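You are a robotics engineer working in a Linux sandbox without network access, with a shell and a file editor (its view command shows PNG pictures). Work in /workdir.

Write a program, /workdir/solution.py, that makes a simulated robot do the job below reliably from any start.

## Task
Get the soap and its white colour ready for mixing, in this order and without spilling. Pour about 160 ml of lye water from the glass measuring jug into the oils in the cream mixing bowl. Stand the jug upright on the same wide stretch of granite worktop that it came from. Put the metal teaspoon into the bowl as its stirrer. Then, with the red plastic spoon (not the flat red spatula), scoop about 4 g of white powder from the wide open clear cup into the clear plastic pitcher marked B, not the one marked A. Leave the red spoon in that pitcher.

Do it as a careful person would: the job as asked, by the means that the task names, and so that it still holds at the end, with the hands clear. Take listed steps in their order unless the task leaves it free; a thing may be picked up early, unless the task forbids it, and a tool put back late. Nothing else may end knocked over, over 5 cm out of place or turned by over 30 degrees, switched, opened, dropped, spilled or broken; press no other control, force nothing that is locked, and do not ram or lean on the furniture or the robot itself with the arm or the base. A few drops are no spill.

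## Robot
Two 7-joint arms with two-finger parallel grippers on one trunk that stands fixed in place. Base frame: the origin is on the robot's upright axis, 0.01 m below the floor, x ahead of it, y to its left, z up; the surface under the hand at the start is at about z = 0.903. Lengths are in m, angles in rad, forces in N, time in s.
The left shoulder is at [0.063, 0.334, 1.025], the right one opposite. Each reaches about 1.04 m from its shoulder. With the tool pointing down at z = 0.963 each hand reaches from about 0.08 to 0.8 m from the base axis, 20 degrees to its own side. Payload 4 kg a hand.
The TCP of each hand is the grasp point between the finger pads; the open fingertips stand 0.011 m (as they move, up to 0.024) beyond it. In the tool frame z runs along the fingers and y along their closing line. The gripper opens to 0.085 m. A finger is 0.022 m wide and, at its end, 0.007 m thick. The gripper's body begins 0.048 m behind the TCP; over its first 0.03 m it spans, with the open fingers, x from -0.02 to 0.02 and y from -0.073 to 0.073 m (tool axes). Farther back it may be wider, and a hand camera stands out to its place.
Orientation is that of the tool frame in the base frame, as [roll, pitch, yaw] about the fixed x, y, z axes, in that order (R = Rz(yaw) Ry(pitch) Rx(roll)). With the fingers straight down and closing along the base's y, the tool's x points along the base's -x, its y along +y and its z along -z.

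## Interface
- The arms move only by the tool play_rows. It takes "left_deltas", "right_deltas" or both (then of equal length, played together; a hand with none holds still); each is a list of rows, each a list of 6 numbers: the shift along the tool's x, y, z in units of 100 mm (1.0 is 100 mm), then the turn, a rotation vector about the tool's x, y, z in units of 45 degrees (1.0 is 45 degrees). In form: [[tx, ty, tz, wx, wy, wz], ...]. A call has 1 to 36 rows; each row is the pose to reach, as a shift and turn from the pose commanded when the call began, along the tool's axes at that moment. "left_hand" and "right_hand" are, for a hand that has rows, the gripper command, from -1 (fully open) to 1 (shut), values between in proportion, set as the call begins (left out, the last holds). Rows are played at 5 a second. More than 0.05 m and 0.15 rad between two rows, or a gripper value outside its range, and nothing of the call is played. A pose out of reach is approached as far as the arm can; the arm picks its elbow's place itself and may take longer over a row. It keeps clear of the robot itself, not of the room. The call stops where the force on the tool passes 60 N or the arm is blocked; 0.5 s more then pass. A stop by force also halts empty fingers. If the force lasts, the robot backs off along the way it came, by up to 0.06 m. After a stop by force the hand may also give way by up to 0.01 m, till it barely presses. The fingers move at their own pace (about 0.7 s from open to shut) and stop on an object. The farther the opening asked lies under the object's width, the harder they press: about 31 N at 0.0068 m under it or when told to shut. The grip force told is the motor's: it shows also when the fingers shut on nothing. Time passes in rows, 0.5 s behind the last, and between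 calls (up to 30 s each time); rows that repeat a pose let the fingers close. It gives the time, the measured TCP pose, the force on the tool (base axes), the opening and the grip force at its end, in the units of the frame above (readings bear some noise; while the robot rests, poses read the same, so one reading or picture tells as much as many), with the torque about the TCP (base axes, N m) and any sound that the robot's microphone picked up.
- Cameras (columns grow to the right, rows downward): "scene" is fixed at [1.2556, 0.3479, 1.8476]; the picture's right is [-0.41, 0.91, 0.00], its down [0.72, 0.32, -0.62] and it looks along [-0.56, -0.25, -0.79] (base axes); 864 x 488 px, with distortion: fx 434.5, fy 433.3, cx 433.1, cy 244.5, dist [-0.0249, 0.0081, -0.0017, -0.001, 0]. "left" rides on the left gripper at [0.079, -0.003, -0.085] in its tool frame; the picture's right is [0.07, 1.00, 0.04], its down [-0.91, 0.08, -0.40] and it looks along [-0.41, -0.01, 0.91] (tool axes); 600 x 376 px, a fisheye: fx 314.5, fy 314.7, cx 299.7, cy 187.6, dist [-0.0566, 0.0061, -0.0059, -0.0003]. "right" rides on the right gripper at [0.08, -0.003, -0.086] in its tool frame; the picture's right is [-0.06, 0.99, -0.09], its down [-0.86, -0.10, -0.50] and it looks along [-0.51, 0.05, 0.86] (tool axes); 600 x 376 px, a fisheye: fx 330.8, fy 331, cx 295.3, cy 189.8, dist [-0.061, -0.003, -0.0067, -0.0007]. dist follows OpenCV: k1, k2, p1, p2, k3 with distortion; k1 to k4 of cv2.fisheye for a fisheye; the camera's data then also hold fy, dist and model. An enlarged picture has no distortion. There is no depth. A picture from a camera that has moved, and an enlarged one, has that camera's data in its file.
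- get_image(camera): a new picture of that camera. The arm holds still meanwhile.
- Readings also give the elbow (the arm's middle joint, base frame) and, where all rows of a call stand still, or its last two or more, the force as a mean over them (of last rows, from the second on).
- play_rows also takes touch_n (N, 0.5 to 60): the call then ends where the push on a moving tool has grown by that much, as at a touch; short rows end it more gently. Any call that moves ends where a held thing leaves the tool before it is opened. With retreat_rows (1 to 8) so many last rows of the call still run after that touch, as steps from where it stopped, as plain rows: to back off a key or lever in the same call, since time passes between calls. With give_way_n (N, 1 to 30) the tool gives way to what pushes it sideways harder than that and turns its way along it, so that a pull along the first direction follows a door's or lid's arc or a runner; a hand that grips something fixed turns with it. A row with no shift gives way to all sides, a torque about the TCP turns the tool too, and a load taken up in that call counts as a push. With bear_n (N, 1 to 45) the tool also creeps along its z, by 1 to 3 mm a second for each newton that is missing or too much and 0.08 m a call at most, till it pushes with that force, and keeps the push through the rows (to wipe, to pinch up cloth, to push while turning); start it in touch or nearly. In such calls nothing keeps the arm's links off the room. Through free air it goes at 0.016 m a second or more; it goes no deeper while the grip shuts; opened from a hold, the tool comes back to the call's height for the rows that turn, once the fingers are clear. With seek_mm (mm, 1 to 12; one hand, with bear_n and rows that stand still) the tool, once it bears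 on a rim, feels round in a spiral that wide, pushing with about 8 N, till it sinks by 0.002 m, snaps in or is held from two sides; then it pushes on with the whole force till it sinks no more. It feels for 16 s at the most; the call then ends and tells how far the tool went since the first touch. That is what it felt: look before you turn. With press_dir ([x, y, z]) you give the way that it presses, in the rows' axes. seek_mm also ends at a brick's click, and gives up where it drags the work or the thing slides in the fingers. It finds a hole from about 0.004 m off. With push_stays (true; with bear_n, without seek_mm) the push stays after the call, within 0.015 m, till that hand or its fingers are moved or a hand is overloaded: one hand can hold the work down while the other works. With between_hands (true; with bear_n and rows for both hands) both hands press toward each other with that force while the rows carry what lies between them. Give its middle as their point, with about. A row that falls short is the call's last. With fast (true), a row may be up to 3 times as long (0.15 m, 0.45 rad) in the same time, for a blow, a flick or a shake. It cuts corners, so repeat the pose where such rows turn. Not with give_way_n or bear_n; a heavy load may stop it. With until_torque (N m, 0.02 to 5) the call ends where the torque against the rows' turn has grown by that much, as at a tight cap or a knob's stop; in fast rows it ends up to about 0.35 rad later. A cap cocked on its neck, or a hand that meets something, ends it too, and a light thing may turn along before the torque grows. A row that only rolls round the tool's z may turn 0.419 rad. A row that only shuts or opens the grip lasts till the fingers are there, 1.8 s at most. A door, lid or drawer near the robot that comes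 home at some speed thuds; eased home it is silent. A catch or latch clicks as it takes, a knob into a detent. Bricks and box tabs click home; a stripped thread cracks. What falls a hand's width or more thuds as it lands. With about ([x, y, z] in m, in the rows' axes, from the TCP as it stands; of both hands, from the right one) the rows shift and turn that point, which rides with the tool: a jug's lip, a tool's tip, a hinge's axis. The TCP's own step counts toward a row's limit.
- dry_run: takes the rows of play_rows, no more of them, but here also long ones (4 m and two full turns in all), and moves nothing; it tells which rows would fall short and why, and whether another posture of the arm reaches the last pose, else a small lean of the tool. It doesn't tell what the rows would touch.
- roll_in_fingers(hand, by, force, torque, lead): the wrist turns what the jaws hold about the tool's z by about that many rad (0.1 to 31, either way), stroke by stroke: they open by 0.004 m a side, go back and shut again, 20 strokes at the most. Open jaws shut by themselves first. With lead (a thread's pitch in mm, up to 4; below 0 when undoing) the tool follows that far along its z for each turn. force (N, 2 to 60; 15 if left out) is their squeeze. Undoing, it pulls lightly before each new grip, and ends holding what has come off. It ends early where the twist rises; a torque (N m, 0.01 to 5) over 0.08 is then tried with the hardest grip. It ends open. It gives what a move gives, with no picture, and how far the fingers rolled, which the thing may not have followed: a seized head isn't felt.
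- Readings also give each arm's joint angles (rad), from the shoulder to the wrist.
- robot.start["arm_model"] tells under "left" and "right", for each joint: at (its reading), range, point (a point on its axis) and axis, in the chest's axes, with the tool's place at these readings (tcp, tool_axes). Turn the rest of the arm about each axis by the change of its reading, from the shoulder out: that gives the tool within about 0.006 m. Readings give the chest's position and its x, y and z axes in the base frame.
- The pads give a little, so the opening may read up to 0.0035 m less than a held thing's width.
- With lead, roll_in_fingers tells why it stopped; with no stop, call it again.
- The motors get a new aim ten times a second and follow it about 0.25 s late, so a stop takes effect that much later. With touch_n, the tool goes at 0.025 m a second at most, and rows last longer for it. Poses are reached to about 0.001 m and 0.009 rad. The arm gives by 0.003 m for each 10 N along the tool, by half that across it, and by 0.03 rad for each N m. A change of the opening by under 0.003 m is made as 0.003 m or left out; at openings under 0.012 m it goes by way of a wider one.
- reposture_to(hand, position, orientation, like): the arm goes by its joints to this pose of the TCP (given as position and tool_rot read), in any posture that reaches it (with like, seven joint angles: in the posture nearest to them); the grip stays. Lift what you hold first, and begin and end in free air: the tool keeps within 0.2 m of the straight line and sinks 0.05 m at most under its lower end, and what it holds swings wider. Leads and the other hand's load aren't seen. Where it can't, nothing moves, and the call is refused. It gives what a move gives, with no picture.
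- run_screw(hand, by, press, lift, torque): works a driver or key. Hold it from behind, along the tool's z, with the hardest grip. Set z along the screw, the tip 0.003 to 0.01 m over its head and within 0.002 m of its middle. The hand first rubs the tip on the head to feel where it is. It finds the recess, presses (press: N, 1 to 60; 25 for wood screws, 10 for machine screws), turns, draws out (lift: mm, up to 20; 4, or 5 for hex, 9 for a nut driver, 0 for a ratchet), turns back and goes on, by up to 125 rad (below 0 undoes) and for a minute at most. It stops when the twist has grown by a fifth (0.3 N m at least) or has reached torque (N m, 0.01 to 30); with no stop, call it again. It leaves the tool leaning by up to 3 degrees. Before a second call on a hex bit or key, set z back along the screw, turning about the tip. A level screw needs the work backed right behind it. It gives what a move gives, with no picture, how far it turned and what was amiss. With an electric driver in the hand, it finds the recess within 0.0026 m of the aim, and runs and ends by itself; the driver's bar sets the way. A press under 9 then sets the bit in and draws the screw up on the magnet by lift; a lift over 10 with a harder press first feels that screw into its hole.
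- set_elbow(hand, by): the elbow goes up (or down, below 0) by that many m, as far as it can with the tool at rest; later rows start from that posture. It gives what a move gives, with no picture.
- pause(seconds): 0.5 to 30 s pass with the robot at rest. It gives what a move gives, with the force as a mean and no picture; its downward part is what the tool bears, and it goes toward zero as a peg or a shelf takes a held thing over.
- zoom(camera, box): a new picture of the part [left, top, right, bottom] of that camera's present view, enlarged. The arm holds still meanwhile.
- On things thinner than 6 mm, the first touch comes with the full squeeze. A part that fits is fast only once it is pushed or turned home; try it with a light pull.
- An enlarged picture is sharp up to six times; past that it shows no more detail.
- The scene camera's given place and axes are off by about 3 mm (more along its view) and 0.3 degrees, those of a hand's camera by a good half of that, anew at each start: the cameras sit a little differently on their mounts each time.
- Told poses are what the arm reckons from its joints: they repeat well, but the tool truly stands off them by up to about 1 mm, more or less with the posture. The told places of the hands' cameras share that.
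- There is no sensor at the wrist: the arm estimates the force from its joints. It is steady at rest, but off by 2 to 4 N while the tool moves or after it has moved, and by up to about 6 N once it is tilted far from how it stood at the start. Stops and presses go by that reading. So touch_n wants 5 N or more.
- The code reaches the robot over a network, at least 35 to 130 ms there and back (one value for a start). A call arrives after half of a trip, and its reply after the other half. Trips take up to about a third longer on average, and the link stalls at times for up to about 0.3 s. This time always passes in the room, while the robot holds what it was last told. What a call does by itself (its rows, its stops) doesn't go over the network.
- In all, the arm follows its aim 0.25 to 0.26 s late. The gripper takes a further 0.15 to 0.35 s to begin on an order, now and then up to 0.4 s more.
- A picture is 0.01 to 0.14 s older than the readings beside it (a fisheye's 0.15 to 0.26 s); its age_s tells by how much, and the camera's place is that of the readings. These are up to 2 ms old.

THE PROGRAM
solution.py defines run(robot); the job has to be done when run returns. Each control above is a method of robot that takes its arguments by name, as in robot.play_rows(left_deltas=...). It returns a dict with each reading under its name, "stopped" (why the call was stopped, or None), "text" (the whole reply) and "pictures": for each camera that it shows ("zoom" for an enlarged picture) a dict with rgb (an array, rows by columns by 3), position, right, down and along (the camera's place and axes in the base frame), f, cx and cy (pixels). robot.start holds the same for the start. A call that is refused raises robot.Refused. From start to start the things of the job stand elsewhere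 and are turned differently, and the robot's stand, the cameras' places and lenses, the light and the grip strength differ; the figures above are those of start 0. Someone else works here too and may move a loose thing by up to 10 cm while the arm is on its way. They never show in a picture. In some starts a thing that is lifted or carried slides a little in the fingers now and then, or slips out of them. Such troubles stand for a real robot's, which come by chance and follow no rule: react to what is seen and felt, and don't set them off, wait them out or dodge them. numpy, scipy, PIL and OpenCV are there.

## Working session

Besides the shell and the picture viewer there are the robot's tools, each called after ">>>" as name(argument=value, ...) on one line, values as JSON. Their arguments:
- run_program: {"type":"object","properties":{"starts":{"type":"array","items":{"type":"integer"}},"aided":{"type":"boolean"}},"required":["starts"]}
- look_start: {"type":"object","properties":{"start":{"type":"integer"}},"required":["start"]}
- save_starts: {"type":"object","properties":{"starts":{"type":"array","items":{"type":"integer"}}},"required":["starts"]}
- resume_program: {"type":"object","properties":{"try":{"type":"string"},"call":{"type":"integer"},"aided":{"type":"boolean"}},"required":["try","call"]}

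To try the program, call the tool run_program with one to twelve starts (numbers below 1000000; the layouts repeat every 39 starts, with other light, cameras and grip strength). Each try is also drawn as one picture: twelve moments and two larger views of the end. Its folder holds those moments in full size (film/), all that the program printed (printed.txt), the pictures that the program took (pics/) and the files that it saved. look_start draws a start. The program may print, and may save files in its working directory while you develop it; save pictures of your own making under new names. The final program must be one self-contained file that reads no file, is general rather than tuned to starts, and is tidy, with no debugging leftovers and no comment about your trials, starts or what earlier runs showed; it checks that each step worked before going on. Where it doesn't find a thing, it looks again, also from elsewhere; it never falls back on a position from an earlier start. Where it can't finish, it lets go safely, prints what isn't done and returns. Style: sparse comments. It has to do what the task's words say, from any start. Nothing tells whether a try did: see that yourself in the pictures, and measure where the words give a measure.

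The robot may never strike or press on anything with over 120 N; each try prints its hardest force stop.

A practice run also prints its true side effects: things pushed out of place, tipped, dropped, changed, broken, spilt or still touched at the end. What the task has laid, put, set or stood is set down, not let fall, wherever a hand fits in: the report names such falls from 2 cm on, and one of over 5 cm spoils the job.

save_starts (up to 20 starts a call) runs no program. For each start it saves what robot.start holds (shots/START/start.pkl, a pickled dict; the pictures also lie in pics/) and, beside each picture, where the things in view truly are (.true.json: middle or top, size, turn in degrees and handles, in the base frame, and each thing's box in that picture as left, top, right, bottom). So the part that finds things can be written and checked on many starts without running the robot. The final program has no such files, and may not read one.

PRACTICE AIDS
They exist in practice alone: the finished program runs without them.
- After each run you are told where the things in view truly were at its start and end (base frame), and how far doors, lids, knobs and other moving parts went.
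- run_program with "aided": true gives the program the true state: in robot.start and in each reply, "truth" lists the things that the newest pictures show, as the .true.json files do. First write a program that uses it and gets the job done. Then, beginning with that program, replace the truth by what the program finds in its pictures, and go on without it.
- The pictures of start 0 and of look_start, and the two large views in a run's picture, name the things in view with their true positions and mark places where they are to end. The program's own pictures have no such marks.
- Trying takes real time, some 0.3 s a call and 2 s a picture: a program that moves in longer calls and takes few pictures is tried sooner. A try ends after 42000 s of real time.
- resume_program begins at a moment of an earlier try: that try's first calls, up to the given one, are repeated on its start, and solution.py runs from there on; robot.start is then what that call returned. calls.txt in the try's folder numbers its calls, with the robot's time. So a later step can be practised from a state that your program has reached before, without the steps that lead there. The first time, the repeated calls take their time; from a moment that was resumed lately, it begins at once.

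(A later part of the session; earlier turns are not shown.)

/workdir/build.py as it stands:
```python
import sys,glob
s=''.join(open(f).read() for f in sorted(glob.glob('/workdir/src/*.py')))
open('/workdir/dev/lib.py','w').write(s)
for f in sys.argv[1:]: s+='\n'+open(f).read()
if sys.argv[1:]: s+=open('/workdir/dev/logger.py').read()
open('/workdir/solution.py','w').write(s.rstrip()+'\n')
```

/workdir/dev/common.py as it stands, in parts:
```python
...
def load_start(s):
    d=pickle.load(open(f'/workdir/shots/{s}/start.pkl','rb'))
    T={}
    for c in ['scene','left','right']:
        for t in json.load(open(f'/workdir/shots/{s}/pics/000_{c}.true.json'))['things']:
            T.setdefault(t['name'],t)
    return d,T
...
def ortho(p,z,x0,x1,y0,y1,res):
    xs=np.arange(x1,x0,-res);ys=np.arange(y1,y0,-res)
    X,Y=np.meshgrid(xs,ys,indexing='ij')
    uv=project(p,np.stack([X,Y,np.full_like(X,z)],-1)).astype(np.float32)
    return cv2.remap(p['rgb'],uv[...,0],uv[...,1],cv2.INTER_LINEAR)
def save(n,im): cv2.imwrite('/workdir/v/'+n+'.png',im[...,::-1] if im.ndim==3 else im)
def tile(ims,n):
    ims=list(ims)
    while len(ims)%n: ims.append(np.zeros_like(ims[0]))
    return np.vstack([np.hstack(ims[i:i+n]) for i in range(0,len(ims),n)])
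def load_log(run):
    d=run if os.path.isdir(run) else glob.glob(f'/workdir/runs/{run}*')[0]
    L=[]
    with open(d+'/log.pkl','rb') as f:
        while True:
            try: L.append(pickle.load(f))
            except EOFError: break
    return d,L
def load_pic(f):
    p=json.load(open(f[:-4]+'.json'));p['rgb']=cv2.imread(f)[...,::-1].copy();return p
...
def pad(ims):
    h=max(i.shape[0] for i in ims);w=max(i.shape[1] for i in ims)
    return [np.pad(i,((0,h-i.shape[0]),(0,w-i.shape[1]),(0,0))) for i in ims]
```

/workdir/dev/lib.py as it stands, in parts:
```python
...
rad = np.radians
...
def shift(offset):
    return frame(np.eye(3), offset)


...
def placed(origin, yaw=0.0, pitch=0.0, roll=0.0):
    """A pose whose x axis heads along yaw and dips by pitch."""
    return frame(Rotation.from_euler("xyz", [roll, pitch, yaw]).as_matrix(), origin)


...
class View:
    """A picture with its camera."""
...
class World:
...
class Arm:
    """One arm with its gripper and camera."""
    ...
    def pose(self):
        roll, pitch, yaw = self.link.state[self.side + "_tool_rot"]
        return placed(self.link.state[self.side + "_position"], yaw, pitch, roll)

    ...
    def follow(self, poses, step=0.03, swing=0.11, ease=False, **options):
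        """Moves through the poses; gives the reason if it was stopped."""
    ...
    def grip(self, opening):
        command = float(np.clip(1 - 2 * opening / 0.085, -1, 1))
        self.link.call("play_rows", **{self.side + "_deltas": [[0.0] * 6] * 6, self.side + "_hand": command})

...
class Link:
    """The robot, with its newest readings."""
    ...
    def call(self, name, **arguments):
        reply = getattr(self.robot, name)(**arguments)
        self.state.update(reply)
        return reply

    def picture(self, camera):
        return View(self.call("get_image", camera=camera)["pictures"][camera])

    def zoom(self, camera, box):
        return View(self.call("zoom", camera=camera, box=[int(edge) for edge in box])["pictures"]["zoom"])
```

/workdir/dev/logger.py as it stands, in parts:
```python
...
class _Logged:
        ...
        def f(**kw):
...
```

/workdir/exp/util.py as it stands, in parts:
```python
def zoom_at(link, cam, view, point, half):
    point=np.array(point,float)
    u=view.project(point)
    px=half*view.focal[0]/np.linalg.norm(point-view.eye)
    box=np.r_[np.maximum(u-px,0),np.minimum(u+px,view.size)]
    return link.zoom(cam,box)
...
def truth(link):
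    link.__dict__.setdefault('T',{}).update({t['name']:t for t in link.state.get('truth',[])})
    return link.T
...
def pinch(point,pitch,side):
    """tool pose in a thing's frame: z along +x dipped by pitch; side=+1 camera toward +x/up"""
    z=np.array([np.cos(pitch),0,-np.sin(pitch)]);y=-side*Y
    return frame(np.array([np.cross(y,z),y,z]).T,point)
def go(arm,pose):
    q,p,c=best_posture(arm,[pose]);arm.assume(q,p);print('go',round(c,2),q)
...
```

```bash
cd /workdir && cat exp/util.py exp/e3.py exp/e4.py exp/e5.py dev/common.py dev/logger.py
```

```text
def zoom_at(link, cam, view, point, half):
    point=np.array(point,float)
    u=view.project(point)
    px=half*view.focal[0]/np.linalg.norm(point-view.eye)
    box=np.r_[np.maximum(u-px,0),np.minimum(u+px,view.size)]
    return link.zoom(cam,box)
def best_posture(arm,poses,extra=None):
    poses=np.array(poses);n=len(poses)
    sw=np.array([-0.8,-0.4,0,0.4,0.8]);I,S,F=[a.ravel() for a in np.meshgrid(np.arange(n),sw,[1,-1],indexing='ij')]
    q,e=arm.chain.postures(poses[I],S,F)
    cost=np.abs(q-arm.joints).sum(1)*0.1+np.abs(S)+100*(arm.chain.slack(q)<0.1)+100*(e>0.002)
    if extra is not None: cost+=np.array(extra)[I]
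    k=cost.argmin()
    return q[k],poses[I[k]],cost[k]
def look(arm,eye,target,half,rolls=None):
    eye=np.array(eye,float);a=unit(np.array(target)-eye);r=unit(np.cross(Z,a)+1e-6*Y)
    cam=frame(np.array([r,np.cross(a,r),a]).T,eye)
    poses=[cam@turn(Z*x)@inverse(arm.camera) for x in (rolls if rolls is not None else np.arange(12)*np.pi/6)]
    q,p,c=best_posture(arm,poses)
    t=arm.link.state['time']
    try: arm.assume(q,p)
    except arm.link.robot.Refused: return
    print('look',round(c,2),q,arm.joints-q,np.array(distance(p,arm.pose)),arm.link.state['time']-t)
    v=arm.link.picture(arm.side)
    zoom_at(arm.link,arm.side,v,target,half)
    return v
def truth(link):
    link.__dict__.setdefault('T',{}).update({t['name']:t for t in link.state.get('truth',[])})
    return link.T
def true_pose(link,name,dx=0):
    link.zoom('scene',[300,100,600,400]); t=truth(link)[name]
    c=np.array(t['centre']);c[2]=t['foot_top_z'][0]
    return placed(c,rad(t['yaw']))@shift([dx,0,0])
def pinch(point,pitch,side):
    """tool pose in a thing's frame: z along +x dipped by pitch; side=+1 camera toward +x/up"""
    z=np.array([np.cos(pitch),0,-np.sin(pitch)]);y=-side*Y
    return frame(np.array([np.cross(y,z),y,z]).T,point)
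def go(arm,pose):
    q,p,c=best_posture(arm,[pose]);arm.assume(q,p);print('go',round(c,2),q)
def show(link,arm,name,tag=''):
    t=truth(link)[name]
    print(tag,'t',link.state['time'],t['centre'],t['yaw'],'tilt',t['tilt'],t['foot_top_z'],'open',arm.opening,link.state[arm.side+'_gripper_force'],'F',arm.force,link.state[arm.side+'_moment'],{k:v for k,v in t.items() if k not in ('name','centre','size','yaw','tilt','foot_top_z','handles','box')} or '')
def plan(arm,routes,here=False,count=40):
    P=np.array([[r[0]]+resample(r,count=count) for r in routes]);n=len(P)
    if here:
        I=np.arange(n);S=np.zeros(n);q=np.tile(arm.joints,(n,1))
    else:
        I,S,F=[a.ravel() for a in np.meshgrid(np.arange(n),[-0.6,0,0.6],[1,-1],indexing='ij')]
        q,e=arm.chain.postures(P[I,0],S,F)
    q0=q.copy();sl=np.full(len(q),9.);er=np.zeros(len(q));Q=[];near=np.full(len(q),9.)
    for m in range(P.shape[1]):
        q,e=arm.chain.solve(q,P[I,m]);sl=np.minimum(sl,arm.chain.slack(q));er=np.maximum(er,e);Q.append(q)
        for back in (0,0.15,0.3):
            w=P[I,m,:3,3]-back*P[I,m,:3,2]
            near=np.minimum(near,np.minimum(np.hypot(w[:,0],w[:,1]),np.linalg.norm((w-arm.chain.shoulder)[:,:2],axis=1)))
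    sc=np.minimum(sl,0.6)-0.2*np.abs(S)-100*(er>0.003)-10*np.maximum(0,0.18-near)
    k=sc.argmax();print('plan',I[k],S[k],round(sc[k],2),q0[k],Q[-1][k])
    return I[k],q0[k]
LIMIT=1100
def run(robot):
    link=Link(robot);L,R=Arm(link,'left'),Arm(link,'right');T=truth(link)
    N='glass measuring jug'
    sc=View(robot.start['pictures']['scene'])
    J=true_pose(link,N,0.0255);B=true_pose(link,'mixing bowl');b=B[:3,3]
    first=abs(T[N]['yaw']+17)<1
    az,top=(90,58) if first else (100,61)
    look(L,b+[-0.2,0.28,0.36],b+0.1*Z,0.15,rolls=[0,np.pi])
    look(R,apply(J,[0.001,0,0.38]),apply(J,[0,0,0.05]),0.08)
    zoom_at(link,'scene',sc,apply(J,[0,0,0.05]),0.08);zoom_at(link,'scene',sc,b+0.06*Z,0.13)
    routes=[];meta=[]
    lip=np.array([0.064,0,0.103])
    def pour(yaw,t):
        return placed(b-0.02*heading(yaw)+Z*np.interp(t,[0,25,45,60,80],[0.245,0.225,0.195,0.17,0.15]),yaw,rad(t))@shift(-lip)
    for sd in (1,-1):
        g=turn(Z*sd*rad(az-90))@turn(X*rad(-8*sd),np.array([0,sd*0.054,0.088]))@pinch([0,sd*0.054,0.088],rad(90),-1)
        for dy in rad(np.arange(-210,211,15)):
            y=yaw_of(J)+dy
            up=shift(0.138*Z)@J
            js=[J,up]+[placed(up[:3,3]*(1-a)+a*pour(y,25)[:3,3],yaw_of(J)+a*dy,rad(25)*min(1,2*a)) for a in (.25,.5,.75,1)]+[pour(y,t) for t in (45,70)]
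            routes.append([J@g@shift(-0.07*Z)]+[j@g for j in js]);meta.append((g,y))
    k,q=plan(R,routes);r=routes[k];g,y=meta[k];print('yaw',np.degrees(y))
    def sh(tag):
        show(link,R,N,tag);t=truth(link)[N];P=g@inverse(R.pose)
        print('     inhand',(apply(P,t['centre'])*1000).round(),(apply(P,t['handles'][0])*1000).round(),'nominal tilt',np.degrees(np.arccos((R.pose@inverse(g))[2,2])).round(1),R.joints)
    R.assume(q,r[0]);R.grip(0.04);R.follow([r[1]],step=0.015);R.grip(0);sh('shut');R.follow([r[2]],step=0.012,ease=True);sh('up');link.picture('right')
    R.follow(r[3:7],step=0.025,swing=0.125,ease=True);sh('over');link.picture('right')
    lv=link.picture('left')
    def tilt(a,b,sw): R.follow([pour(y,t)@g for t in np.linspace(a,b,5)[1:]],step=0.02,swing=sw,ease=True);sh('tilt %d'%b)
    tilt(25,38,0.05);tilt(38,top,0.025)
    zoom_at(link,'left',lv,b+0.14*Z,0.14)
    for i in range(2):
        link.call('pause',seconds=0.5);zoom_at(link,'left',lv,b+0.14*Z,0.14)
    link.picture('right')
    tilt(top,25,0.1)
    for i in range(6):
        link.call('pause',seconds=1.5);zoom_at(link,'left',lv,b+0.14*Z,0.14)
    link.picture('right')
    R.follow(r[5:1:-1],step=0.025,swing=0.125,ease=True);R.follow([r[1]],step=0.01,ease=True);sh('down');R.grip(0.04);R.follow([r[0]])
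    J=true_pose(link,N,0.0255)
    look(R,apply(J,[0.001,0,0.38]),apply(J,[0,0,0.05]),0.08)
    zoom_at(link,'scene',sc,apply(J,[0,0,0.05]),0.08);zoom_at(link,'scene',sc,b+0.06*Z,0.13)
LIMIT=900
def run(robot):
    link=Link(robot);L,R=Arm(link,'left'),Arm(link,'right');T=truth(link)
    N='plastic spoon'
    sc=View(robot.start['pictures']['scene'])
    C=true_pose(link,'clear powder cup');c=C[:3,3];p=true_pose(link,'plastic pitcher',0.0115)[:3,3]
    S=true_pose(link,N);S[2,3]=c[2]
    look(L,c+[0.0,0.3,0.34],c+0.08*Z,0.08,rolls=[0,np.pi])
    tip=np.array([0.0965,0,0.01])
    g=pinch([-0.078,0,0.0255],rad(90),-1)
    def at(o,yaw,x,z,pitch,roll=0): return placed(o+x*heading(yaw)+z*Z,yaw,rad(pitch),rad(roll))@shift(-tip)@g
    IN=[(-0.012,0.11,65),(-0.010,0.045,68)];DIG=[(-0.004,0.014,68),(0.012,0.012,58),(0.025,0.018,48)];OUT=[(0.028,0.04,35),(0.028,0.06,21),(0.028,0.09,3),(0.028,0.11,3)]
    go(R,S@g@shift(-0.08*Z));R.grip(0.03);R.follow([S@g],step=0.012,ease=True);show(link,R,N,'at')
    zoom_at(link,'right',link.picture('right'),apply(S@g,[0,0,0.02]),0.03)
    R.grip(0);show(link,R,N,'shut')
    R.follow([S@g@shift(-0.2*Z)],ease=True);show(link,R,N,'up')
    zoom_at(link,'scene',sc,apply(R.pose@inverse(g),[0,0,0]),0.08)
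    yaws=rad(np.arange(0,360,15))
    k,q=plan(R,[[at(c,y,-0.012,0.15,65)]+[at(c,y,*w) for w in IN+DIG+OUT] for y in yaws]);y=yaws[k];print('yaw',np.degrees(y))
    R.assume(q,at(c,y,-0.012,0.15,65))
    lv=link.picture('left')
    def snap(tag,half=0.05):
        b=apply(R.pose@inverse(g),[0.076,0,0.01]);zoom_at(link,'left',lv,b,half);show(link,R,N,tag)
        print('   inhand',apply(g@inverse(R.pose),truth(link)[N]['centre']))
    R.follow([at(c,y,*w) for w in IN],step=0.015)
    for w in DIG+OUT:
        R.follow([at(c,y,*w)],step=0.008,swing=0.04);snap(str(w))
    zoom_at(link,'left',lv,c+0.04*Z,0.05)
    o=c-0.09*heading(y)
    R.follow([at(o,y,0.028,0.11,3),at(o,y,0.028,0.03,3)],step=0.01,ease=True)
    for a in (15,30,40,50,60,70):
        R.follow([at(o,y,0.028,0.03,a)],step=0.012,swing=0.06);snap(str(a))
    print(link.state['text'][-300:])
def aim(arm, eyes, target):
    poses=[]
    for eye in eyes:
        a=unit(target-eye);r=unit(np.cross(Z,a)+1e-6*Y)
        cam=frame(np.array([r,np.cross(a,r),a]).T,eye)
        poses+=[cam@turn(Z*x)@inverse(arm.camera) for x in np.arange(12)*np.pi/6]
    return poses
STATIONS=[((0.27,0.42),(0.31,0.27),0),((0.56,0.44),(0.52,0.24),-20),((0.62,0.12),(0.60,0.10),-60),((0.30,0.10),(0.33,0.10),-100)]
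def run(robot):
    link=Link(robot);W=World(0.91);L,R=Arm(link,'left',W),Arm(link,'right',W);L.other=R;R.other=L
    sc=View(robot.start['pictures']['scene'])
    def station(arm,eye,tg,yaw):
        eye=np.r_[eye,1.38]*arm.mirror;tg=np.r_[tg,0.9]*arm.mirror
        poses=aim(arm,[eye],tg)
        m,q=arm.rate([[p] for p in poses])
        pref=np.array([p[:3,0]@(heading(rad(yaw))*arm.mirror) for p in poses])
        k=np.argmax(np.where(m>0,m+2*pref,-9));print(arm.side,eye,m[k].round(2),pref[k].round(2),q[k])
        arm.travel(q[k],poses[k])
        link.picture(arm.side);link.zoom(arm.side,[30,0,310,280]);link.zoom(arm.side,[290,0,570,280])
    station(L,*STATIONS[0])
    for k in (3,2,1,0): station(R,*STATIONS[k])
    uv=sc.project([[x,y,z] for x in (0.12,0.88) for y in (-0.58,0.48) for z in (0.9,1.03)])
    lo=np.maximum(uv.min(0),0);hi=np.minimum(uv.max(0),sc.size)
    w=864*0.0008*sc.focal[0]/np.linalg.norm(sc.eye-[0.45,0,0.9]);size=np.array([w,w*486/864])
    n=np.ceil((hi-lo-size)/(size*0.97)).astype(int)+1;print(n)
    for x in np.linspace(lo[0],hi[0]-size[0],n[0]):
        for y in np.linspace(lo[1],hi[1]-size[1],n[1]): link.zoom('scene',[x,y,x+size[0],y+size[1]])
    for k in (1,2,3): station(L,*STATIONS[k])
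    print('ok')
import json,glob,sys,pickle,os
import numpy as np, cv2
np.set_printoptions(precision=4,suppress=True,linewidth=160)
def load_start(s):
    d=pickle.load(open(f'/workdir/shots/{s}/start.pkl','rb'))
    T={}
    for c in ['scene','left','right']:
        for t in json.load(open(f'/workdir/shots/{s}/pics/000_{c}.true.json'))['things']:
            T.setdefault(t['name'],t)
    return d,T
def project(p,X):
    X=np.asarray(X,float)
    R=np.array([p['right'],p['down'],p['along']])
    c=(X-np.array(p['position']))@R.T
    f=p['f'];fy=p.get('fy',f);k=p.get('dist')
    if p.get('model')=='fisheye':
        r=np.hypot(c[...,0],c[...,1])+1e-12
        th=np.arctan2(r,c[...,2]);t2=th*th
        td=th*(1+t2*(k[0]+t2*(k[1]+t2*(k[2]+t2*k[3]))))
        td=np.where(th>1.35,10,td)
        x=c[...,0]/r*td;y=c[...,1]/r*td
    else:
        z=np.maximum(c[...,2],1e-4)
        x=c[...,0]/z;y=c[...,1]/z
        if k is not None:
            r2=np.minimum(x*x+y*y,3)
            s=1+r2*(k[0]+r2*(k[1]+r2*k[4]))
            x,y=x*s+2*k[2]*x*y+k[3]*(r2+2*x*x),y*s+k[2]*(r2+2*y*y)+2*k[3]*x*y
    return np.stack([f*x+p['cx'],fy*y+p['cy']],-1)
def ortho(p,z,x0,x1,y0,y1,res):
    xs=np.arange(x1,x0,-res);ys=np.arange(y1,y0,-res)
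    X,Y=np.meshgrid(xs,ys,indexing='ij')
    uv=project(p,np.stack([X,Y,np.full_like(X,z)],-1)).astype(np.float32)
    return cv2.remap(p['rgb'],uv[...,0],uv[...,1],cv2.INTER_LINEAR)
def save(n,im): cv2.imwrite('/workdir/v/'+n+'.png',im[...,::-1] if im.ndim==3 else im)
def tile(ims,n):
    ims=list(ims)
    while len(ims)%n: ims.append(np.zeros_like(ims[0]))
    return np.vstack([np.hstack(ims[i:i+n]) for i in range(0,len(ims),n)])
def load_log(run):
    d=run if os.path.isdir(run) else glob.glob(f'/workdir/runs/{run}*')[0]
    L=[]
    with open(d+'/log.pkl','rb') as f:
        while True:
            try: L.append(pickle.load(f))
            except EOFError: break
    return d,L
def load_pic(f):
    p=json.load(open(f[:-4]+'.json'));p['rgb']=cv2.imread(f)[...,::-1].copy();return p
def plane(p,o,u,v,ur,vr,res,grid=0.01):
    us=np.arange(ur[0],ur[1],res);vs=np.arange(vr[1],vr[0],-res)
    U,V=np.meshgrid(us,vs)
    uv=project(p,np.array(o)+U[...,None]*u+V[...,None]*v).astype(np.float32)
    im=cv2.remap(p['rgb'],uv[...,0],uv[...,1],cv2.INTER_CUBIC)
    if grid:
        for a in np.arange(np.ceil(ur[0]/grid),ur[1]/grid):
            x=int(round((a*grid-ur[0])/res))
            if a%2==0: cv2.putText(im,str(int(round(a*grid*1000))),(x-8,10),0,0.35,(255,255,0),1)
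            for b in np.arange(np.ceil(vr[0]/grid),vr[1]/grid):
                y=int(round((vr[1]-b*grid)/res))
                cv2.circle(im,(x,y),1,(255,255,0) if a and b else (255,0,255),-1)
                if b%2==0: cv2.putText(im,str(int(round(b*grid*1000))),(0,y+4),0,0.35,(255,255,0),1)
    return im
def pad(ims):
    h=max(i.shape[0] for i in ims);w=max(i.shape[1] for i in ims)
    return [np.pad(i,((0,h-i.shape[0]),(0,w-i.shape[1]),(0,0))) for i in ims]

import pickle as _pickle, time as _time
class _Logged:
    def __init__(self, robot):
        self._r = robot; self.start = robot.start; self.Refused = robot.Refused
        self._f = open('log.pkl', 'wb'); self._n = 0; self._g = open('times.txt', 'w', buffering=1); self._t0 = _time.time(); self._g.write(_time.ctime() + '\n')
        self._put('start', {}, robot.start)
    def _put(self, name, kw, rep):
        rep = dict(rep)
        rep['pictures'] = {c: {k: v for k, v in p.items() if k != 'rgb'} for c, p in rep.get('pictures', {}).items()}
        _pickle.dump((self._n, name, kw, rep), self._f); self._f.flush()
    def __getattr__(self, name):
        def f(**kw):
            t0 = _time.time()
            if t0 - self._t0 > globals().get('LIMIT', 1e9): raise SystemError('real time limit')
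            try:
                rep = getattr(self._r, name)(**kw)
            except self.Refused as e:
                print('   [refused]', self._n, name, str(e)[:200]); raise
            self._n += 1
            self._g.write('%d %s real %.1f sim %s\n' % (self._n, name, _time.time() - t0, rep.get('time')))
            self._put(name, kw, rep)
            if rep.get('stopped'): print('   [stopped]', self._n, name, rep['stopped'][:150])
            return rep
        return f
_run = run
def run(robot):
    np.set_printoptions(precision=4, suppress=True, linewidth=160)
    global _R
    _R = _Logged(robot)
    import sys, traceback
    out = sys.stdout; sys.stdout = open('out.txt', 'w', buffering=1); t = _time.time()
    try: _run(_R)
    except Exception: traceback.print_exc(file=sys.stdout)
    sys.stdout = out
    print('real %.0f s |' % (_time.time() - t), open('out.txt').read().strip().split('\n')[-1][:150])
```

```bash
cd /workdir && python3 -c "
import sys;sys.path.insert(0,'dev')
from common import *
d,L=load_log('011_start27')
for n,name,kw,r in L[:70]:
    if 'left_ft_force' in r: print(n,name,r.get('time'),r['left_ft_force'],r['left_moment'],r['right_ft_force'],r['right_moment'])
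print(L[10][3]['text'])
print([ (t['name'],t['centre'],t['size'],t['yaw']) for t in L[0][3]['truth']])
"; ls runs/011_start27 runs/011_start27/pics; cat runs/011_start27/printed.txt | tail -30
```

```text
0 start 0.0 [0.0, 0.0, 0.0] [0.0, 0.0, 0.0] [0.0, 0.0, 0.0] [0.0, 0.0, 0.0]
4 reposture_to 11.9 [0.9, -0.9, 1.0] [0.12, 0.19, -0.07] [-0.3, 1.2, -1.6] [-0.04, -0.14, -0.08]
7 reposture_to 18.3 [0.9, -0.6, 0.4] [0.04, 0.16, -0.15] [-0.1, 0.8, 0.3] [-0.18, 0.08, 0.05]
8 play_rows 21.0 [0.9, -0.4, 0.5] [0.02, 0.16, -0.15] [0.1, 1.2, -0.1] [-0.23, 0.02, -0.02]
9 play_rows 23.6 [1.0, -0.5, 0.5] [0.03, 0.17, -0.16] [-0.6, 0.4, 0.9] [-0.03, -0.08, -0.21]
12 play_rows 26.0 [0.9, -0.6, 0.5] [0.03, 0.17, -0.15] [-0.7, 0.3, 1.1] [-0.02, -0.1, -0.19]
13 play_rows 28.5 [1.0, -0.4, 0.5] [0.02, 0.18, -0.15] [-0.6, 0.8, -2.4] [-0.15, -0.15, -0.19]
15 reposture_to 36.7 [1.0, -1.2, 0.2] [0.16, 0.19, -0.14] [1.1, 1.2, -1.8] [-0.18, -0.21, -0.59]
17 play_rows 38.7 [1.0, -1.4, 0.2] [0.18, 0.19, -0.13] [1.4, 2.4, 1.0] [-0.18, 0.3, -0.64]
18 play_rows 40.1 [1.0, -1.4, 0.2] [0.18, 0.19, -0.13] [1.8, 1.8, 2.0] [-0.08, 0.41, -0.65]
20 play_rows 41.7 [1.0, -1.4, 0.1] [0.18, 0.19, -0.13] [1.2, 2.0, 0.9] [-0.14, 0.21, -0.51]
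22 play_rows 43.3 [1.1, -1.6, 0.1] [0.19, 0.19, -0.14] [0.5, 1.4, 0.2] [-0.18, -0.14, -0.55]
24 play_rows 45.1 [1.0, -1.5, 0.3] [0.18, 0.19, -0.11] [0.2, 2.3, -1.5] [-0.09, -0.16, -0.38]
26 play_rows 47.0 [1.5, -1.3, 0.2] [0.09, 0.28, -0.15] [0.7, 1.6, -0.8] [-0.21, -0.03, -0.24]
28 play_rows 49.2 [1.4, -1.3, 0.2] [0.08, 0.24, -0.14] [0.1, 1.9, 1.2] [-0.07, -0.11, -0.14]
30 play_rows 50.4 [1.3, -1.2, 0.2] [0.07, 0.23, -0.13] [-0.3, 0.5, -3.3] [0.16, -0.08, -0.19]
33 play_rows 52.9 [1.4, -1.3, 0.3] [0.11, 0.24, -0.14] [-0.9, 1.4, -1.0] [-0.38, -0.25, -0.12]
34 play_rows 54.3 [1.4, -1.3, 0.3] [0.11, 0.23, -0.13] [0.5, 4.5, 17.3] [-0.64, 0.25, -0.27]
36 play_rows 55.9 [1.6, -1.3, 0.2] [0.05, 0.26, -0.14] [0.7, 2.2, 2.2] [0.1, 0.32, -0.4]
38 play_rows 57.4 [1.6, -1.3, 0.3] [0.12, 0.29, -0.15] [1.8, 2.4, -1.5] [-0.1, 0.04, -0.35]
40 play_rows 58.6 [1.3, -1.0, 0.4] [0.07, 0.22, -0.11] [2.7, 1.9, 0.1] [-0.09, 0.04, -0.7]
42 play_rows 59.8 [1.2, -1.1, 0.3] [0.07, 0.22, -0.11] [2.6, 1.7, -0.4] [-0.04, 0.11, -0.57]
44 play_rows 61.0 [1.3, -1.0, 0.3] [0.06, 0.24, -0.12] [2.2, 3.0, -0.7] [-0.06, 0.24, -0.93]
taken
[('glass measuring jug', [0.353, -0.379, 0.947], [0.169, 0.118, 0.104], -17.0), ('mixing bowl', [0.609, -0.069, 0.955], [0.235, 0.235, 0.121], 175.0), ('teaspoon', [0.299, 0.212, 0.902], [0.137, 0.028, 0.014], 82.0), ('plastic spoon', [0.356, -0.097, 0.898], [0.193, 0.027, 0.01], -99.0), ('clear powder cup', [0.396, 0.125, 0.933], [0.085, 0.084, 0.077], -157.0), ('plastic pitcher', [0.581, 0.166, 0.964], [0.179, 0.12, 0.138], 28.0)]
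runs/011_start27:
calls.txt
film
film.png
log.pkl
out.txt
pics
printed.txt
solution.py
times.txt

runs/011_start27/pics:
000_left.json
000_left.png
000_right.json
000_right.png
000_scene.json
000_scene.png
001_zoom.json
001_zoom.png
002_zoom.json
002_zoom.png
003_zoom.json
003_zoom.png
006_left.json
006_left.png
007_zoom.json
007_zoom.png
013_right.json
013_right.png
014_zoom.json
014_zoom.png
017_zoom.json
017_zoom.png
021_left.json
021_left.png
024_zoom.json
024_zoom.png
026_zoom.json
026_zoom.png
029_zoom.json
029_zoom.png
031_zoom.json
031_zoom.png
034_zoom.json
034_zoom.png
036_zoom.json
036_zoom.png
038_zoom.json
038_zoom.png
039_zoom.json
039_zoom.png
043_zoom.json
043_zoom.png
045_zoom.json
045_zoom.png
047_zoom.json
047_zoom.png
050_zoom.json
050_zoom.png
052_zoom.json
052_zoom.png
054_zoom.json
054_zoom.png
real 111 s | 7.57 times; it has an f, cx and cy of its own
```

```bash
cd /workdir && python3 -c "
import sys;sys.path.insert(0,'dev')
from common import *
for s in range(39):
    d,T=load_start(s)
    k=[n for n in T if 'scale' in n]
    print(s,[(T[n]['centre'],T[n]['size'],T[n]['yaw']) for n in k], T['clear powder cup']['centre'] if 'clear powder cup' in T else None, T['plastic spoon']['centre'],T['plastic spoon']['yaw'],T['plastic pitcher']['centre'])
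"
```

```text
0 [] [0.301, 0.07, 0.941] [0.189, -0.403, 0.906] 87.0 [0.639, 0.156, 0.971]
1 [] [0.526, 0.062, 0.935] [0.374, 0.111, 0.899] -139.0 [0.794, 0.043, 0.965]
2 [] [0.37, -0.184, 0.931] [0.257, -0.152, 0.895] 100.0 [0.553, 0.126, 0.961]
3 [] [0.292, 0.122, 0.936] [0.338, -0.074, 0.9] 117.0 [0.648, 0.269, 0.966]
4 [] [0.51, 0.175, 0.93] [0.32, -0.232, 0.895] 91.0 [0.665, 0.191, 0.96]
5 [] [0.295, 0.11, 0.929] [0.311, -0.339, 0.894] 55.0 [0.631, 0.175, 0.959]
6 [] [0.305, 0.028, 0.944] [0.365, 0.165, 0.908] -81.0 [0.576, 0.116, 0.975]
7 [] [0.377, 0.131, 0.938] [0.246, -0.001, 0.902] -97.0 [0.651, 0.199, 0.968]
8 [] [0.421, 0.025, 0.942] [0.267, -0.096, 0.905] -58.0 [0.689, 0.19, 0.972]
9 [] [0.352, 0.049, 0.935] [0.349, -0.22, 0.899] 132.0 [0.6, 0.26, 0.965]
10 [] [0.339, 0.083, 0.944] [0.369, -0.091, 0.908] 87.0 [0.664, 0.144, 0.975]
11 [] [0.442, 0.157, 0.936] [0.306, -0.121, 0.9] 4.0 [0.621, 0.141, 0.966]
12 [] [0.264, 0.069, 0.921] [0.222, -0.198, 0.885] 84.0 [0.6, 0.22, 0.951]
13 [] [0.282, 0.089, 0.957] [0.349, -0.014, 0.921] -6.0 [0.684, 0.21, 0.988]
14 [] [0.359, 0.112, 0.932] [0.228, -0.315, 0.896] 23.0 [0.59, 0.167, 0.962]
15 [] [0.491, 0.188, 0.931] [0.257, -0.321, 0.896] 71.0 [0.683, 0.099, 0.961]
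16 [] [0.236, 0.061, 0.943] [0.229, -0.068, 0.907] 9.0 [0.655, 0.165, 0.974]
17 [] [0.442, 0.184, 0.937] [0.418, -0.024, 0.901] 12.0 [0.698, 0.162, 0.967]
18 [] [0.284, -0.043, 0.927] [0.414, 0.025, 0.892] 95.0 [0.635, 0.267, 0.957]
19 [] [0.317, 0.195, 0.95] [0.545, -0.18, 0.914] 99.0 [0.527, 0.304, 0.981]
20 [] [0.252, 0.084, 0.953] [0.414, -0.071, 0.917] 76.0 [0.652, 0.16, 0.984]
21 [] [0.402, -0.099, 0.949] [0.238, 0.115, 0.913] -83.0 [0.695, 0.19, 0.98]
22 [] [0.437, -0.023, 0.951] [0.308, -0.008, 0.915] -87.0 [0.684, 0.147, 0.982]
23 [] [0.29, 0.199, 0.925] [0.321, -0.023, 0.89] -140.0 [0.586, 0.268, 0.955]
24 [] [0.285, 0.262, 0.93] [0.407, 0.004, 0.894] -165.0 [0.679, 0.182, 0.96]
25 [] [0.509, 0.001, 0.958] [0.349, -0.118, 0.921] 48.0 [0.79, 0.233, 0.988]
26 [] [0.364, 0.047, 0.925] [0.237, -0.218, 0.889] 8.0 [0.513, 0.214, 0.955]
27 [] [0.396, 0.125, 0.933] [0.356, -0.097, 0.898] -99.0 [0.581, 0.166, 0.964]
28 [] [0.434, 0.151, 0.947] [0.33, -0.144, 0.911] 82.0 [0.627, 0.141, 0.978]
29 [] [0.382, 0.05, 0.95] [0.278, 0.05, 0.914] 68.0 [0.401, 0.235, 0.981]
30 [] [0.445, 0.091, 0.931] [0.332, 0.253, 0.895] 68.0 [0.627, 0.071, 0.961]
31 [] [0.315, 0.084, 0.918] [0.374, 0.242, 0.883] 143.0 [0.63, 0.307, 0.948]
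32 [] [0.365, 0.163, 0.921] [0.291, 0.016, 0.886] -152.0 [0.59, 0.26, 0.951]
33 [] [0.253, 0.163, 0.93] [0.229, -0.299, 0.895] 46.0 [0.53, 0.274, 0.96]
34 [] [0.333, 0.121, 0.948] [0.212, 0.041, 0.912] 96.0 [0.429, 0.304, 0.979]
35 [] [0.251, 0.161, 0.939] [0.308, 0.271, 0.904] 139.0 [0.564, 0.267, 0.97]
36 [] [0.409, 0.229, 0.92] [0.278, -0.113, 0.885] 70.0 [0.647, 0.223, 0.951]
37 [] [0.305, 0.067, 0.932] [0.452, 0.269, 0.897] 106.0 [0.59, 0.132, 0.963]
38 [] [0.267, 0.228, 0.926] [0.328, 0.373, 0.891] -154.0 [0.5, 0.219, 0.957]
```

```bash
cd /workdir && python3 -c "
import sys;sys.path.insert(0,'dev')
from common import *
ims=[]
for s in (27,26,29,33,34,38):
    d,T=load_start(s)
    z=T['plastic pitcher']['foot_top_z'][0]
    im=ortho(d['pictures']['scene'],z+0.02,0.1,1.2,-0.3,0.9,0.0025)
    cv2.putText(im,str(s),(5,20),0,0.6,(255,255,0),2);ims.append(im)
save('a',tile(ims,3))
"
```

```text
(no output)
```

View /workdir/v/a.png

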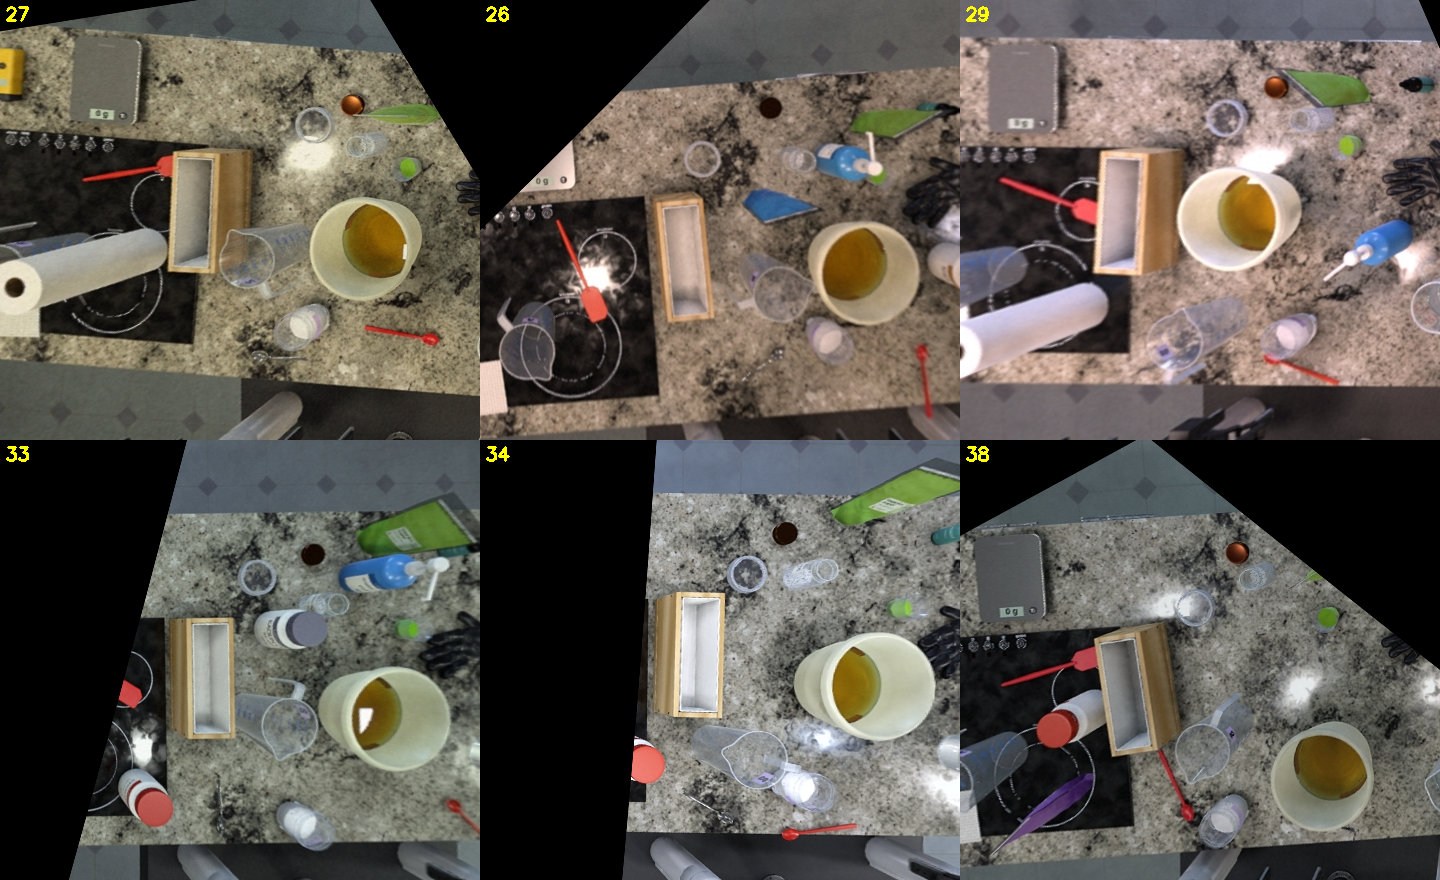

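```bash
cd /workdir && cat > exp/e6.py <<'EOF'
LIMIT=400
def run(robot):
    link=Link(robot);W=World(0.9);L,R=Arm(link,'left',W),Arm(link,'right',W);L.other=R;R.other=L;T=truth(link)
    z=T['plastic pitcher']['foot_top_z'][0]
    sc=View(robot.start['pictures']['scene'])
    p=np.array([0.87,0.775,z+0.07])
    zoom_at(link,'scene',sc,p-[0.05,0,0.05],0.12)
    P=placed(p,rad(29))@pinch([0,0,0],rad(42),1)
    L.grip(0)
    go(L,shift(0.2*Z-0.05*X)@P);L.follow([P])
    print(L.follow([shift(-0.06*Z)@P],step=0.004,touch_n=6),L.pose[:3,3],L.force)
    link.call('pause',seconds=2)
    zoom_at(link,'scene',sc,p-[0.05,0,0.05],0.12);link.picture('left')
    print(L.force)
    L.follow([shift(0.2*Z-0.05*X)@P])
EOF
python3 build.py exp/util.py exp/e6.py
```

```text
(no output)
```

>>> run_program(starts=[38], aided=true)

```text
start 38: the program ran to its end; ended at 21 s after 9 calls; force stops 0; side effects: none; picture: runs/015_start38/film.png
truly, at the start (base frame, m): glass measuring jug middle [0.373, -0.363, 0.94], turned 74.0 degrees; mixing bowl middle [0.411, -0.037, 0.948], turned 180.0 degrees; granite worktop top [0.608, -0.004, 0.888], turned -176.0 degrees; teaspoon middle [0.233, -0.016, 0.895], turned 71.0 degrees; plastic spoon middle [0.328, 0.373, 0.891], turned -154.0 degrees; clear powder cup middle [0.267, 0.228, 0.926], turned -141.0 degrees; plastic pitcher middle [0.5, 0.219, 0.957], turned 158.0 degrees
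truly, at the end (base frame, m): glass measuring jug middle [0.373, -0.363, 0.94], turned 74.0 degrees; mixing bowl middle [0.411, -0.037, 0.948], turned 180.0 degrees; granite worktop top [0.608, -0.004, 0.888], turned -176.0 degrees; teaspoon middle [0.233, -0.016, 0.895], turned 71.0 degrees; plastic spoon middle [0.328, 0.373, 0.891], turned -154.0 degrees; clear powder cup middle [0.267, 0.228, 0.926], turned -141.0 degrees; plastic pitcher middle [0.5, 0.219, 0.957], turned 158.0 degrees; kitchen scale middle [0.855, 0.78, 0.897], turned -86.0 degrees; kitchen scale tare button middle [0.775, 0.72, 0.907], slid to -0.0 (shut 0.0, open 0.002); hob power key middle [0.689, 0.763, 0.893], slid to -0.0 (shut 0.0, open 0.001); front right zone key middle [0.685, 0.807, 0.893], slid to -0.0 (shut 0.0, open 0.001); back right zone key middle [0.683, 0.846, 0.893], slid to -0.0 (shut 0.0, open 0.001); front left zone key middle [0.68, 0.885, 0.893], slid to -0.0 (shut 0.0, open 0.001); back left zone key middle [0.677, 0.925, 0.893], slid to -0.0 (shut 0.0, open 0.001); measure key middle [0.856, 1.025, 0.914], slid to -0.0 (shut 0.0, open 0.001); silicone spatula middle [0.625, 0.674, 0.898], turned -73.0 degrees
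truly, parts that move: kitchen scale tare button slides from 0 (shut) to 2 (open) mm: -0 at the start, -0 to -0 on the way, -0 at the end; hob power key slides from 0 (shut) to 1 (open) mm: -0 at the start, -0 to -0 on the way, -0 at the end; front right zone key slides from 0 (shut) to 1 (open) mm: -0 at the start, -0 to -0 on the way, -0 at the end; back right zone key slides from 0 (shut) to 1 (open) mm: -0 at the start, -0 to -0 on the way, -0 at the end; front left zone key slides from 0 (shut) to 1 (open) mm: -0 at the start, -0 to -0 on the way, -0 at the end; back left zone key slides from 0 (shut) to 1 (open) mm: -0 at the start, -0 to -0 on the way, -0 at the end; measure key slides from 0 (shut) to 1 (open) mm: -0 at the start, -0 to -0 on the way, -0 at the end
real 25 s | [1.2 3.6 2.7]
```

```bash
cd /workdir && cat runs/015_start38/out.txt; ls runs/015_start38/pics; python3 -c "
import sys;sys.path.insert(0,'dev')
from common import *
fs=sorted(glob.glob('runs/015_start38/pics/*.png'))[3:]
save('a',tile(pad([cv2.resize(load_pic(f)['rgb'],None,fx=0.7,fy=0.7) if 'zoom' in f else load_pic(f)['rgb'] for f in fs]),3))
"
```

```text
go 100.7 [-0.5402  1.0457 -0.0019  0.1016 -0.0258  1.1566  0.0338]
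   [stopped] 5 play_rows stopped in row 11 (left hand): the force on the tool changed by as much as was asked; the commanded pose now lies on the row's line, as far along as t
stopped in row 11 (left hand): the force on the tool changed by as much as was asked; the commanded pose now lies on the row's line, as far along as the tool got [0.8702 0.7754 0.9295] [0.5 3.3 3.7]
[1.2 3.6 2.7]
000_left.json
000_left.png
000_right.json
000_right.png
000_scene.json
000_scene.png
001_zoom.json
001_zoom.png
009_zoom.json
009_zoom.png
010_left.json
010_left.png
```

View /workdir/v/a.png

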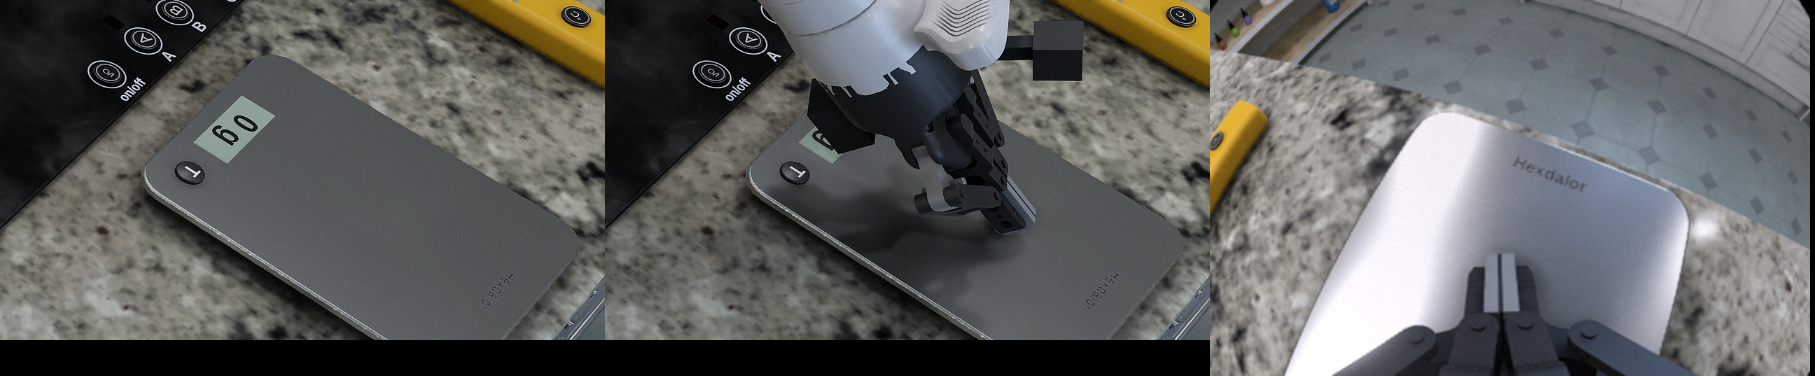

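```bash
cd /workdir && cat runs/011_start27/out.txt | cut -c1-200; python3 -c "
import sys;sys.path.insert(0,'dev')
from common import *
fs=sorted(glob.glob('runs/011_start27/pics/*zoom.png'))
fs=[f for f in fs if int(f.split('/')[-1][:3]) in (7,14,24,26,29,31,34,36,39,43,50,54)]
save('a',tile([cv2.resize(load_pic(f)['rgb'],(400,400),interpolation=cv2.INTER_AREA) for f in fs],4))
"
```

```text
look 0.59 [-0.375   0.1202  0.0073  1.3641 -0.4664  1.8172 -1.3425] [ 0.092  -0.0002  0.1047 -0.0011 -0.0086  0.0088  0.0075] [0.0005 0.0049] 11.9
go 0.36 [ 0.7872  0.3463  0.0019  1.5839 -0.0007  1.2114  0.6287]
at t 23.6 [0.356, -0.097, 0.898] -99.0 tilt 2 [0.891, 0.905] open 0.03 0.6 F [-0.6  0.4  0.9] [-0.03, -0.08, -0.21] 
shut t 26.0 [0.356, -0.097, 0.898] -99.0 tilt 2 [0.891, 0.905] open 0.0108 90.6 F [-0.7  0.3  1.1] [-0.02, -0.1, -0.19] 
up t 28.5 [0.355, -0.098, 1.098] -99.0 tilt 1 [1.091, 1.104] open 0.0108 90.0 F [-0.6  0.8 -2.4] [-0.15, -0.15, -0.19] 
plan 11 0.0 0.38 [ 1.3111  0.5377  0.0001  1.1778  1.1382  1.5115 -1.7029] [ 0.6373  0.8586 -0.3559  0.6266  0.3157  1.6606 -1.1012]
yaw 165.0
(-0.004, 0.014, 68) t 40.1 [0.44, 0.113, 0.996] 166.0 tilt 67 [0.905, 1.086] open 0.0108 90.8 F [1.8 1.8 2. ] [-0.08, 0.41, -0.65] 
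   inhand [0.0004 0.0001 0.0034]
(0.012, 0.012, 58) t 41.7 [0.44, 0.113, 0.985] 165.0 tilt 57 [0.901, 1.068] open 0.0108 90.4 F [1.2 2.  0.9] [-0.14, 0.21, -0.51] 
   inhand [0.0007 0.0007 0.0033]
(0.025, 0.018, 48) t 43.3 [0.438, 0.113, 0.98] 165.0 tilt 47 [0.906, 1.054] open 0.0108 90.9 F [0.5 1.4 0.2] [-0.18, -0.14, -0.55] 
   inhand [0.0009 0.0005 0.0031]
(0.028, 0.04, 35) t 45.1 [0.449, 0.111, 0.983] 165.0 tilt 34 [0.925, 1.041] open 0.0108 90.8 F [ 0.2  2.3 -1.5] [-0.09, -0.16, -0.38] 
   inhand [ 0.0014 -0.      0.0026]
(0.028, 0.06, 21) t 47.0 [0.456, 0.109, 0.982] 165.0 tilt 20 [0.944, 1.02] open 0.0108 90.8 F [ 0.7  1.6 -0.8] [-0.21, -0.03, -0.24] 
   inhand [ 0.0016 -0.0002  0.0024]
(0.028, 0.09, 3) t 49.2 [0.462, 0.107, 0.977] 165.0 tilt 6 [0.963, 0.991] open 0.0108 90.9 F [0.1 1.9 1.2] [-0.07, -0.11, -0.14] 
   inhand [ 0.0012  0.0002 -0.0022]
(0.028, 0.11, 3) t 50.4 [0.462, 0.107, 0.998] 165.0 tilt 6 [0.984, 1.013] open 0.0108 91.3 F [-0.3  0.5 -3.3] [0.16, -0.08, -0.19] 
   inhand [ 0.0008  0.0001 -0.0024]
15 t 54.3 [0.55, 0.085, 0.949] 165.0 tilt 21 [0.911, 0.988] open 0.0108 90.8 F [ 0.5  4.5 17.3] [-0.64, 0.25, -0.27] 
   inhand [ 0.0012  0.0005 -0.0066]
30 t 55.9 [0.542, 0.084, 0.947] 165.0 tilt 34 [0.889, 1.004] open 0.0108 90.9 F [0.7 2.2 2.2] [0.1, 0.32, -0.4] 
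   inhand [ 0.0005 -0.0003 -0.006 ]
40 t 57.4 [0.537, 0.087, 0.972] 166.0 tilt 45 [0.899, 1.044] open 0.0108 90.5 F [ 1.8  2.4 -1.5] [-0.1, 0.04, -0.35] 
   inhand [ 0.0005 -0.0001 -0.0056]
50 t 58.6 [0.527, 0.09, 0.988] 165.0 tilt 55 [0.906, 1.07] open 0.0108 90.6 F [2.7 1.9 0.1] [-0.09, 0.04, -0.7] 
   inhand [ 0.0007 -0.0006 -0.0055]
60 t 59.8 [0.515, 0.094, 0.999] 166.0 tilt 65 [0.91, 1.089] open 0.0108 90.1 F [ 2.6  1.7 -0.4] [-0.04, 0.11, -0.57] 
   inhand [ 0.0018 -0.0001 -0.0051]
70 t 61.0 [0.501, 0.096, 1.01] 165.0 tilt 75 [0.916, 1.105] open 0.0108 90.1 F [ 2.2  3.  -0.7] [-0.06, 0.24, -0.93] 
   inhand [ 0.0009  0.0005 -0.0056]
7.57 times; it has an f, cx and cy of its own
```

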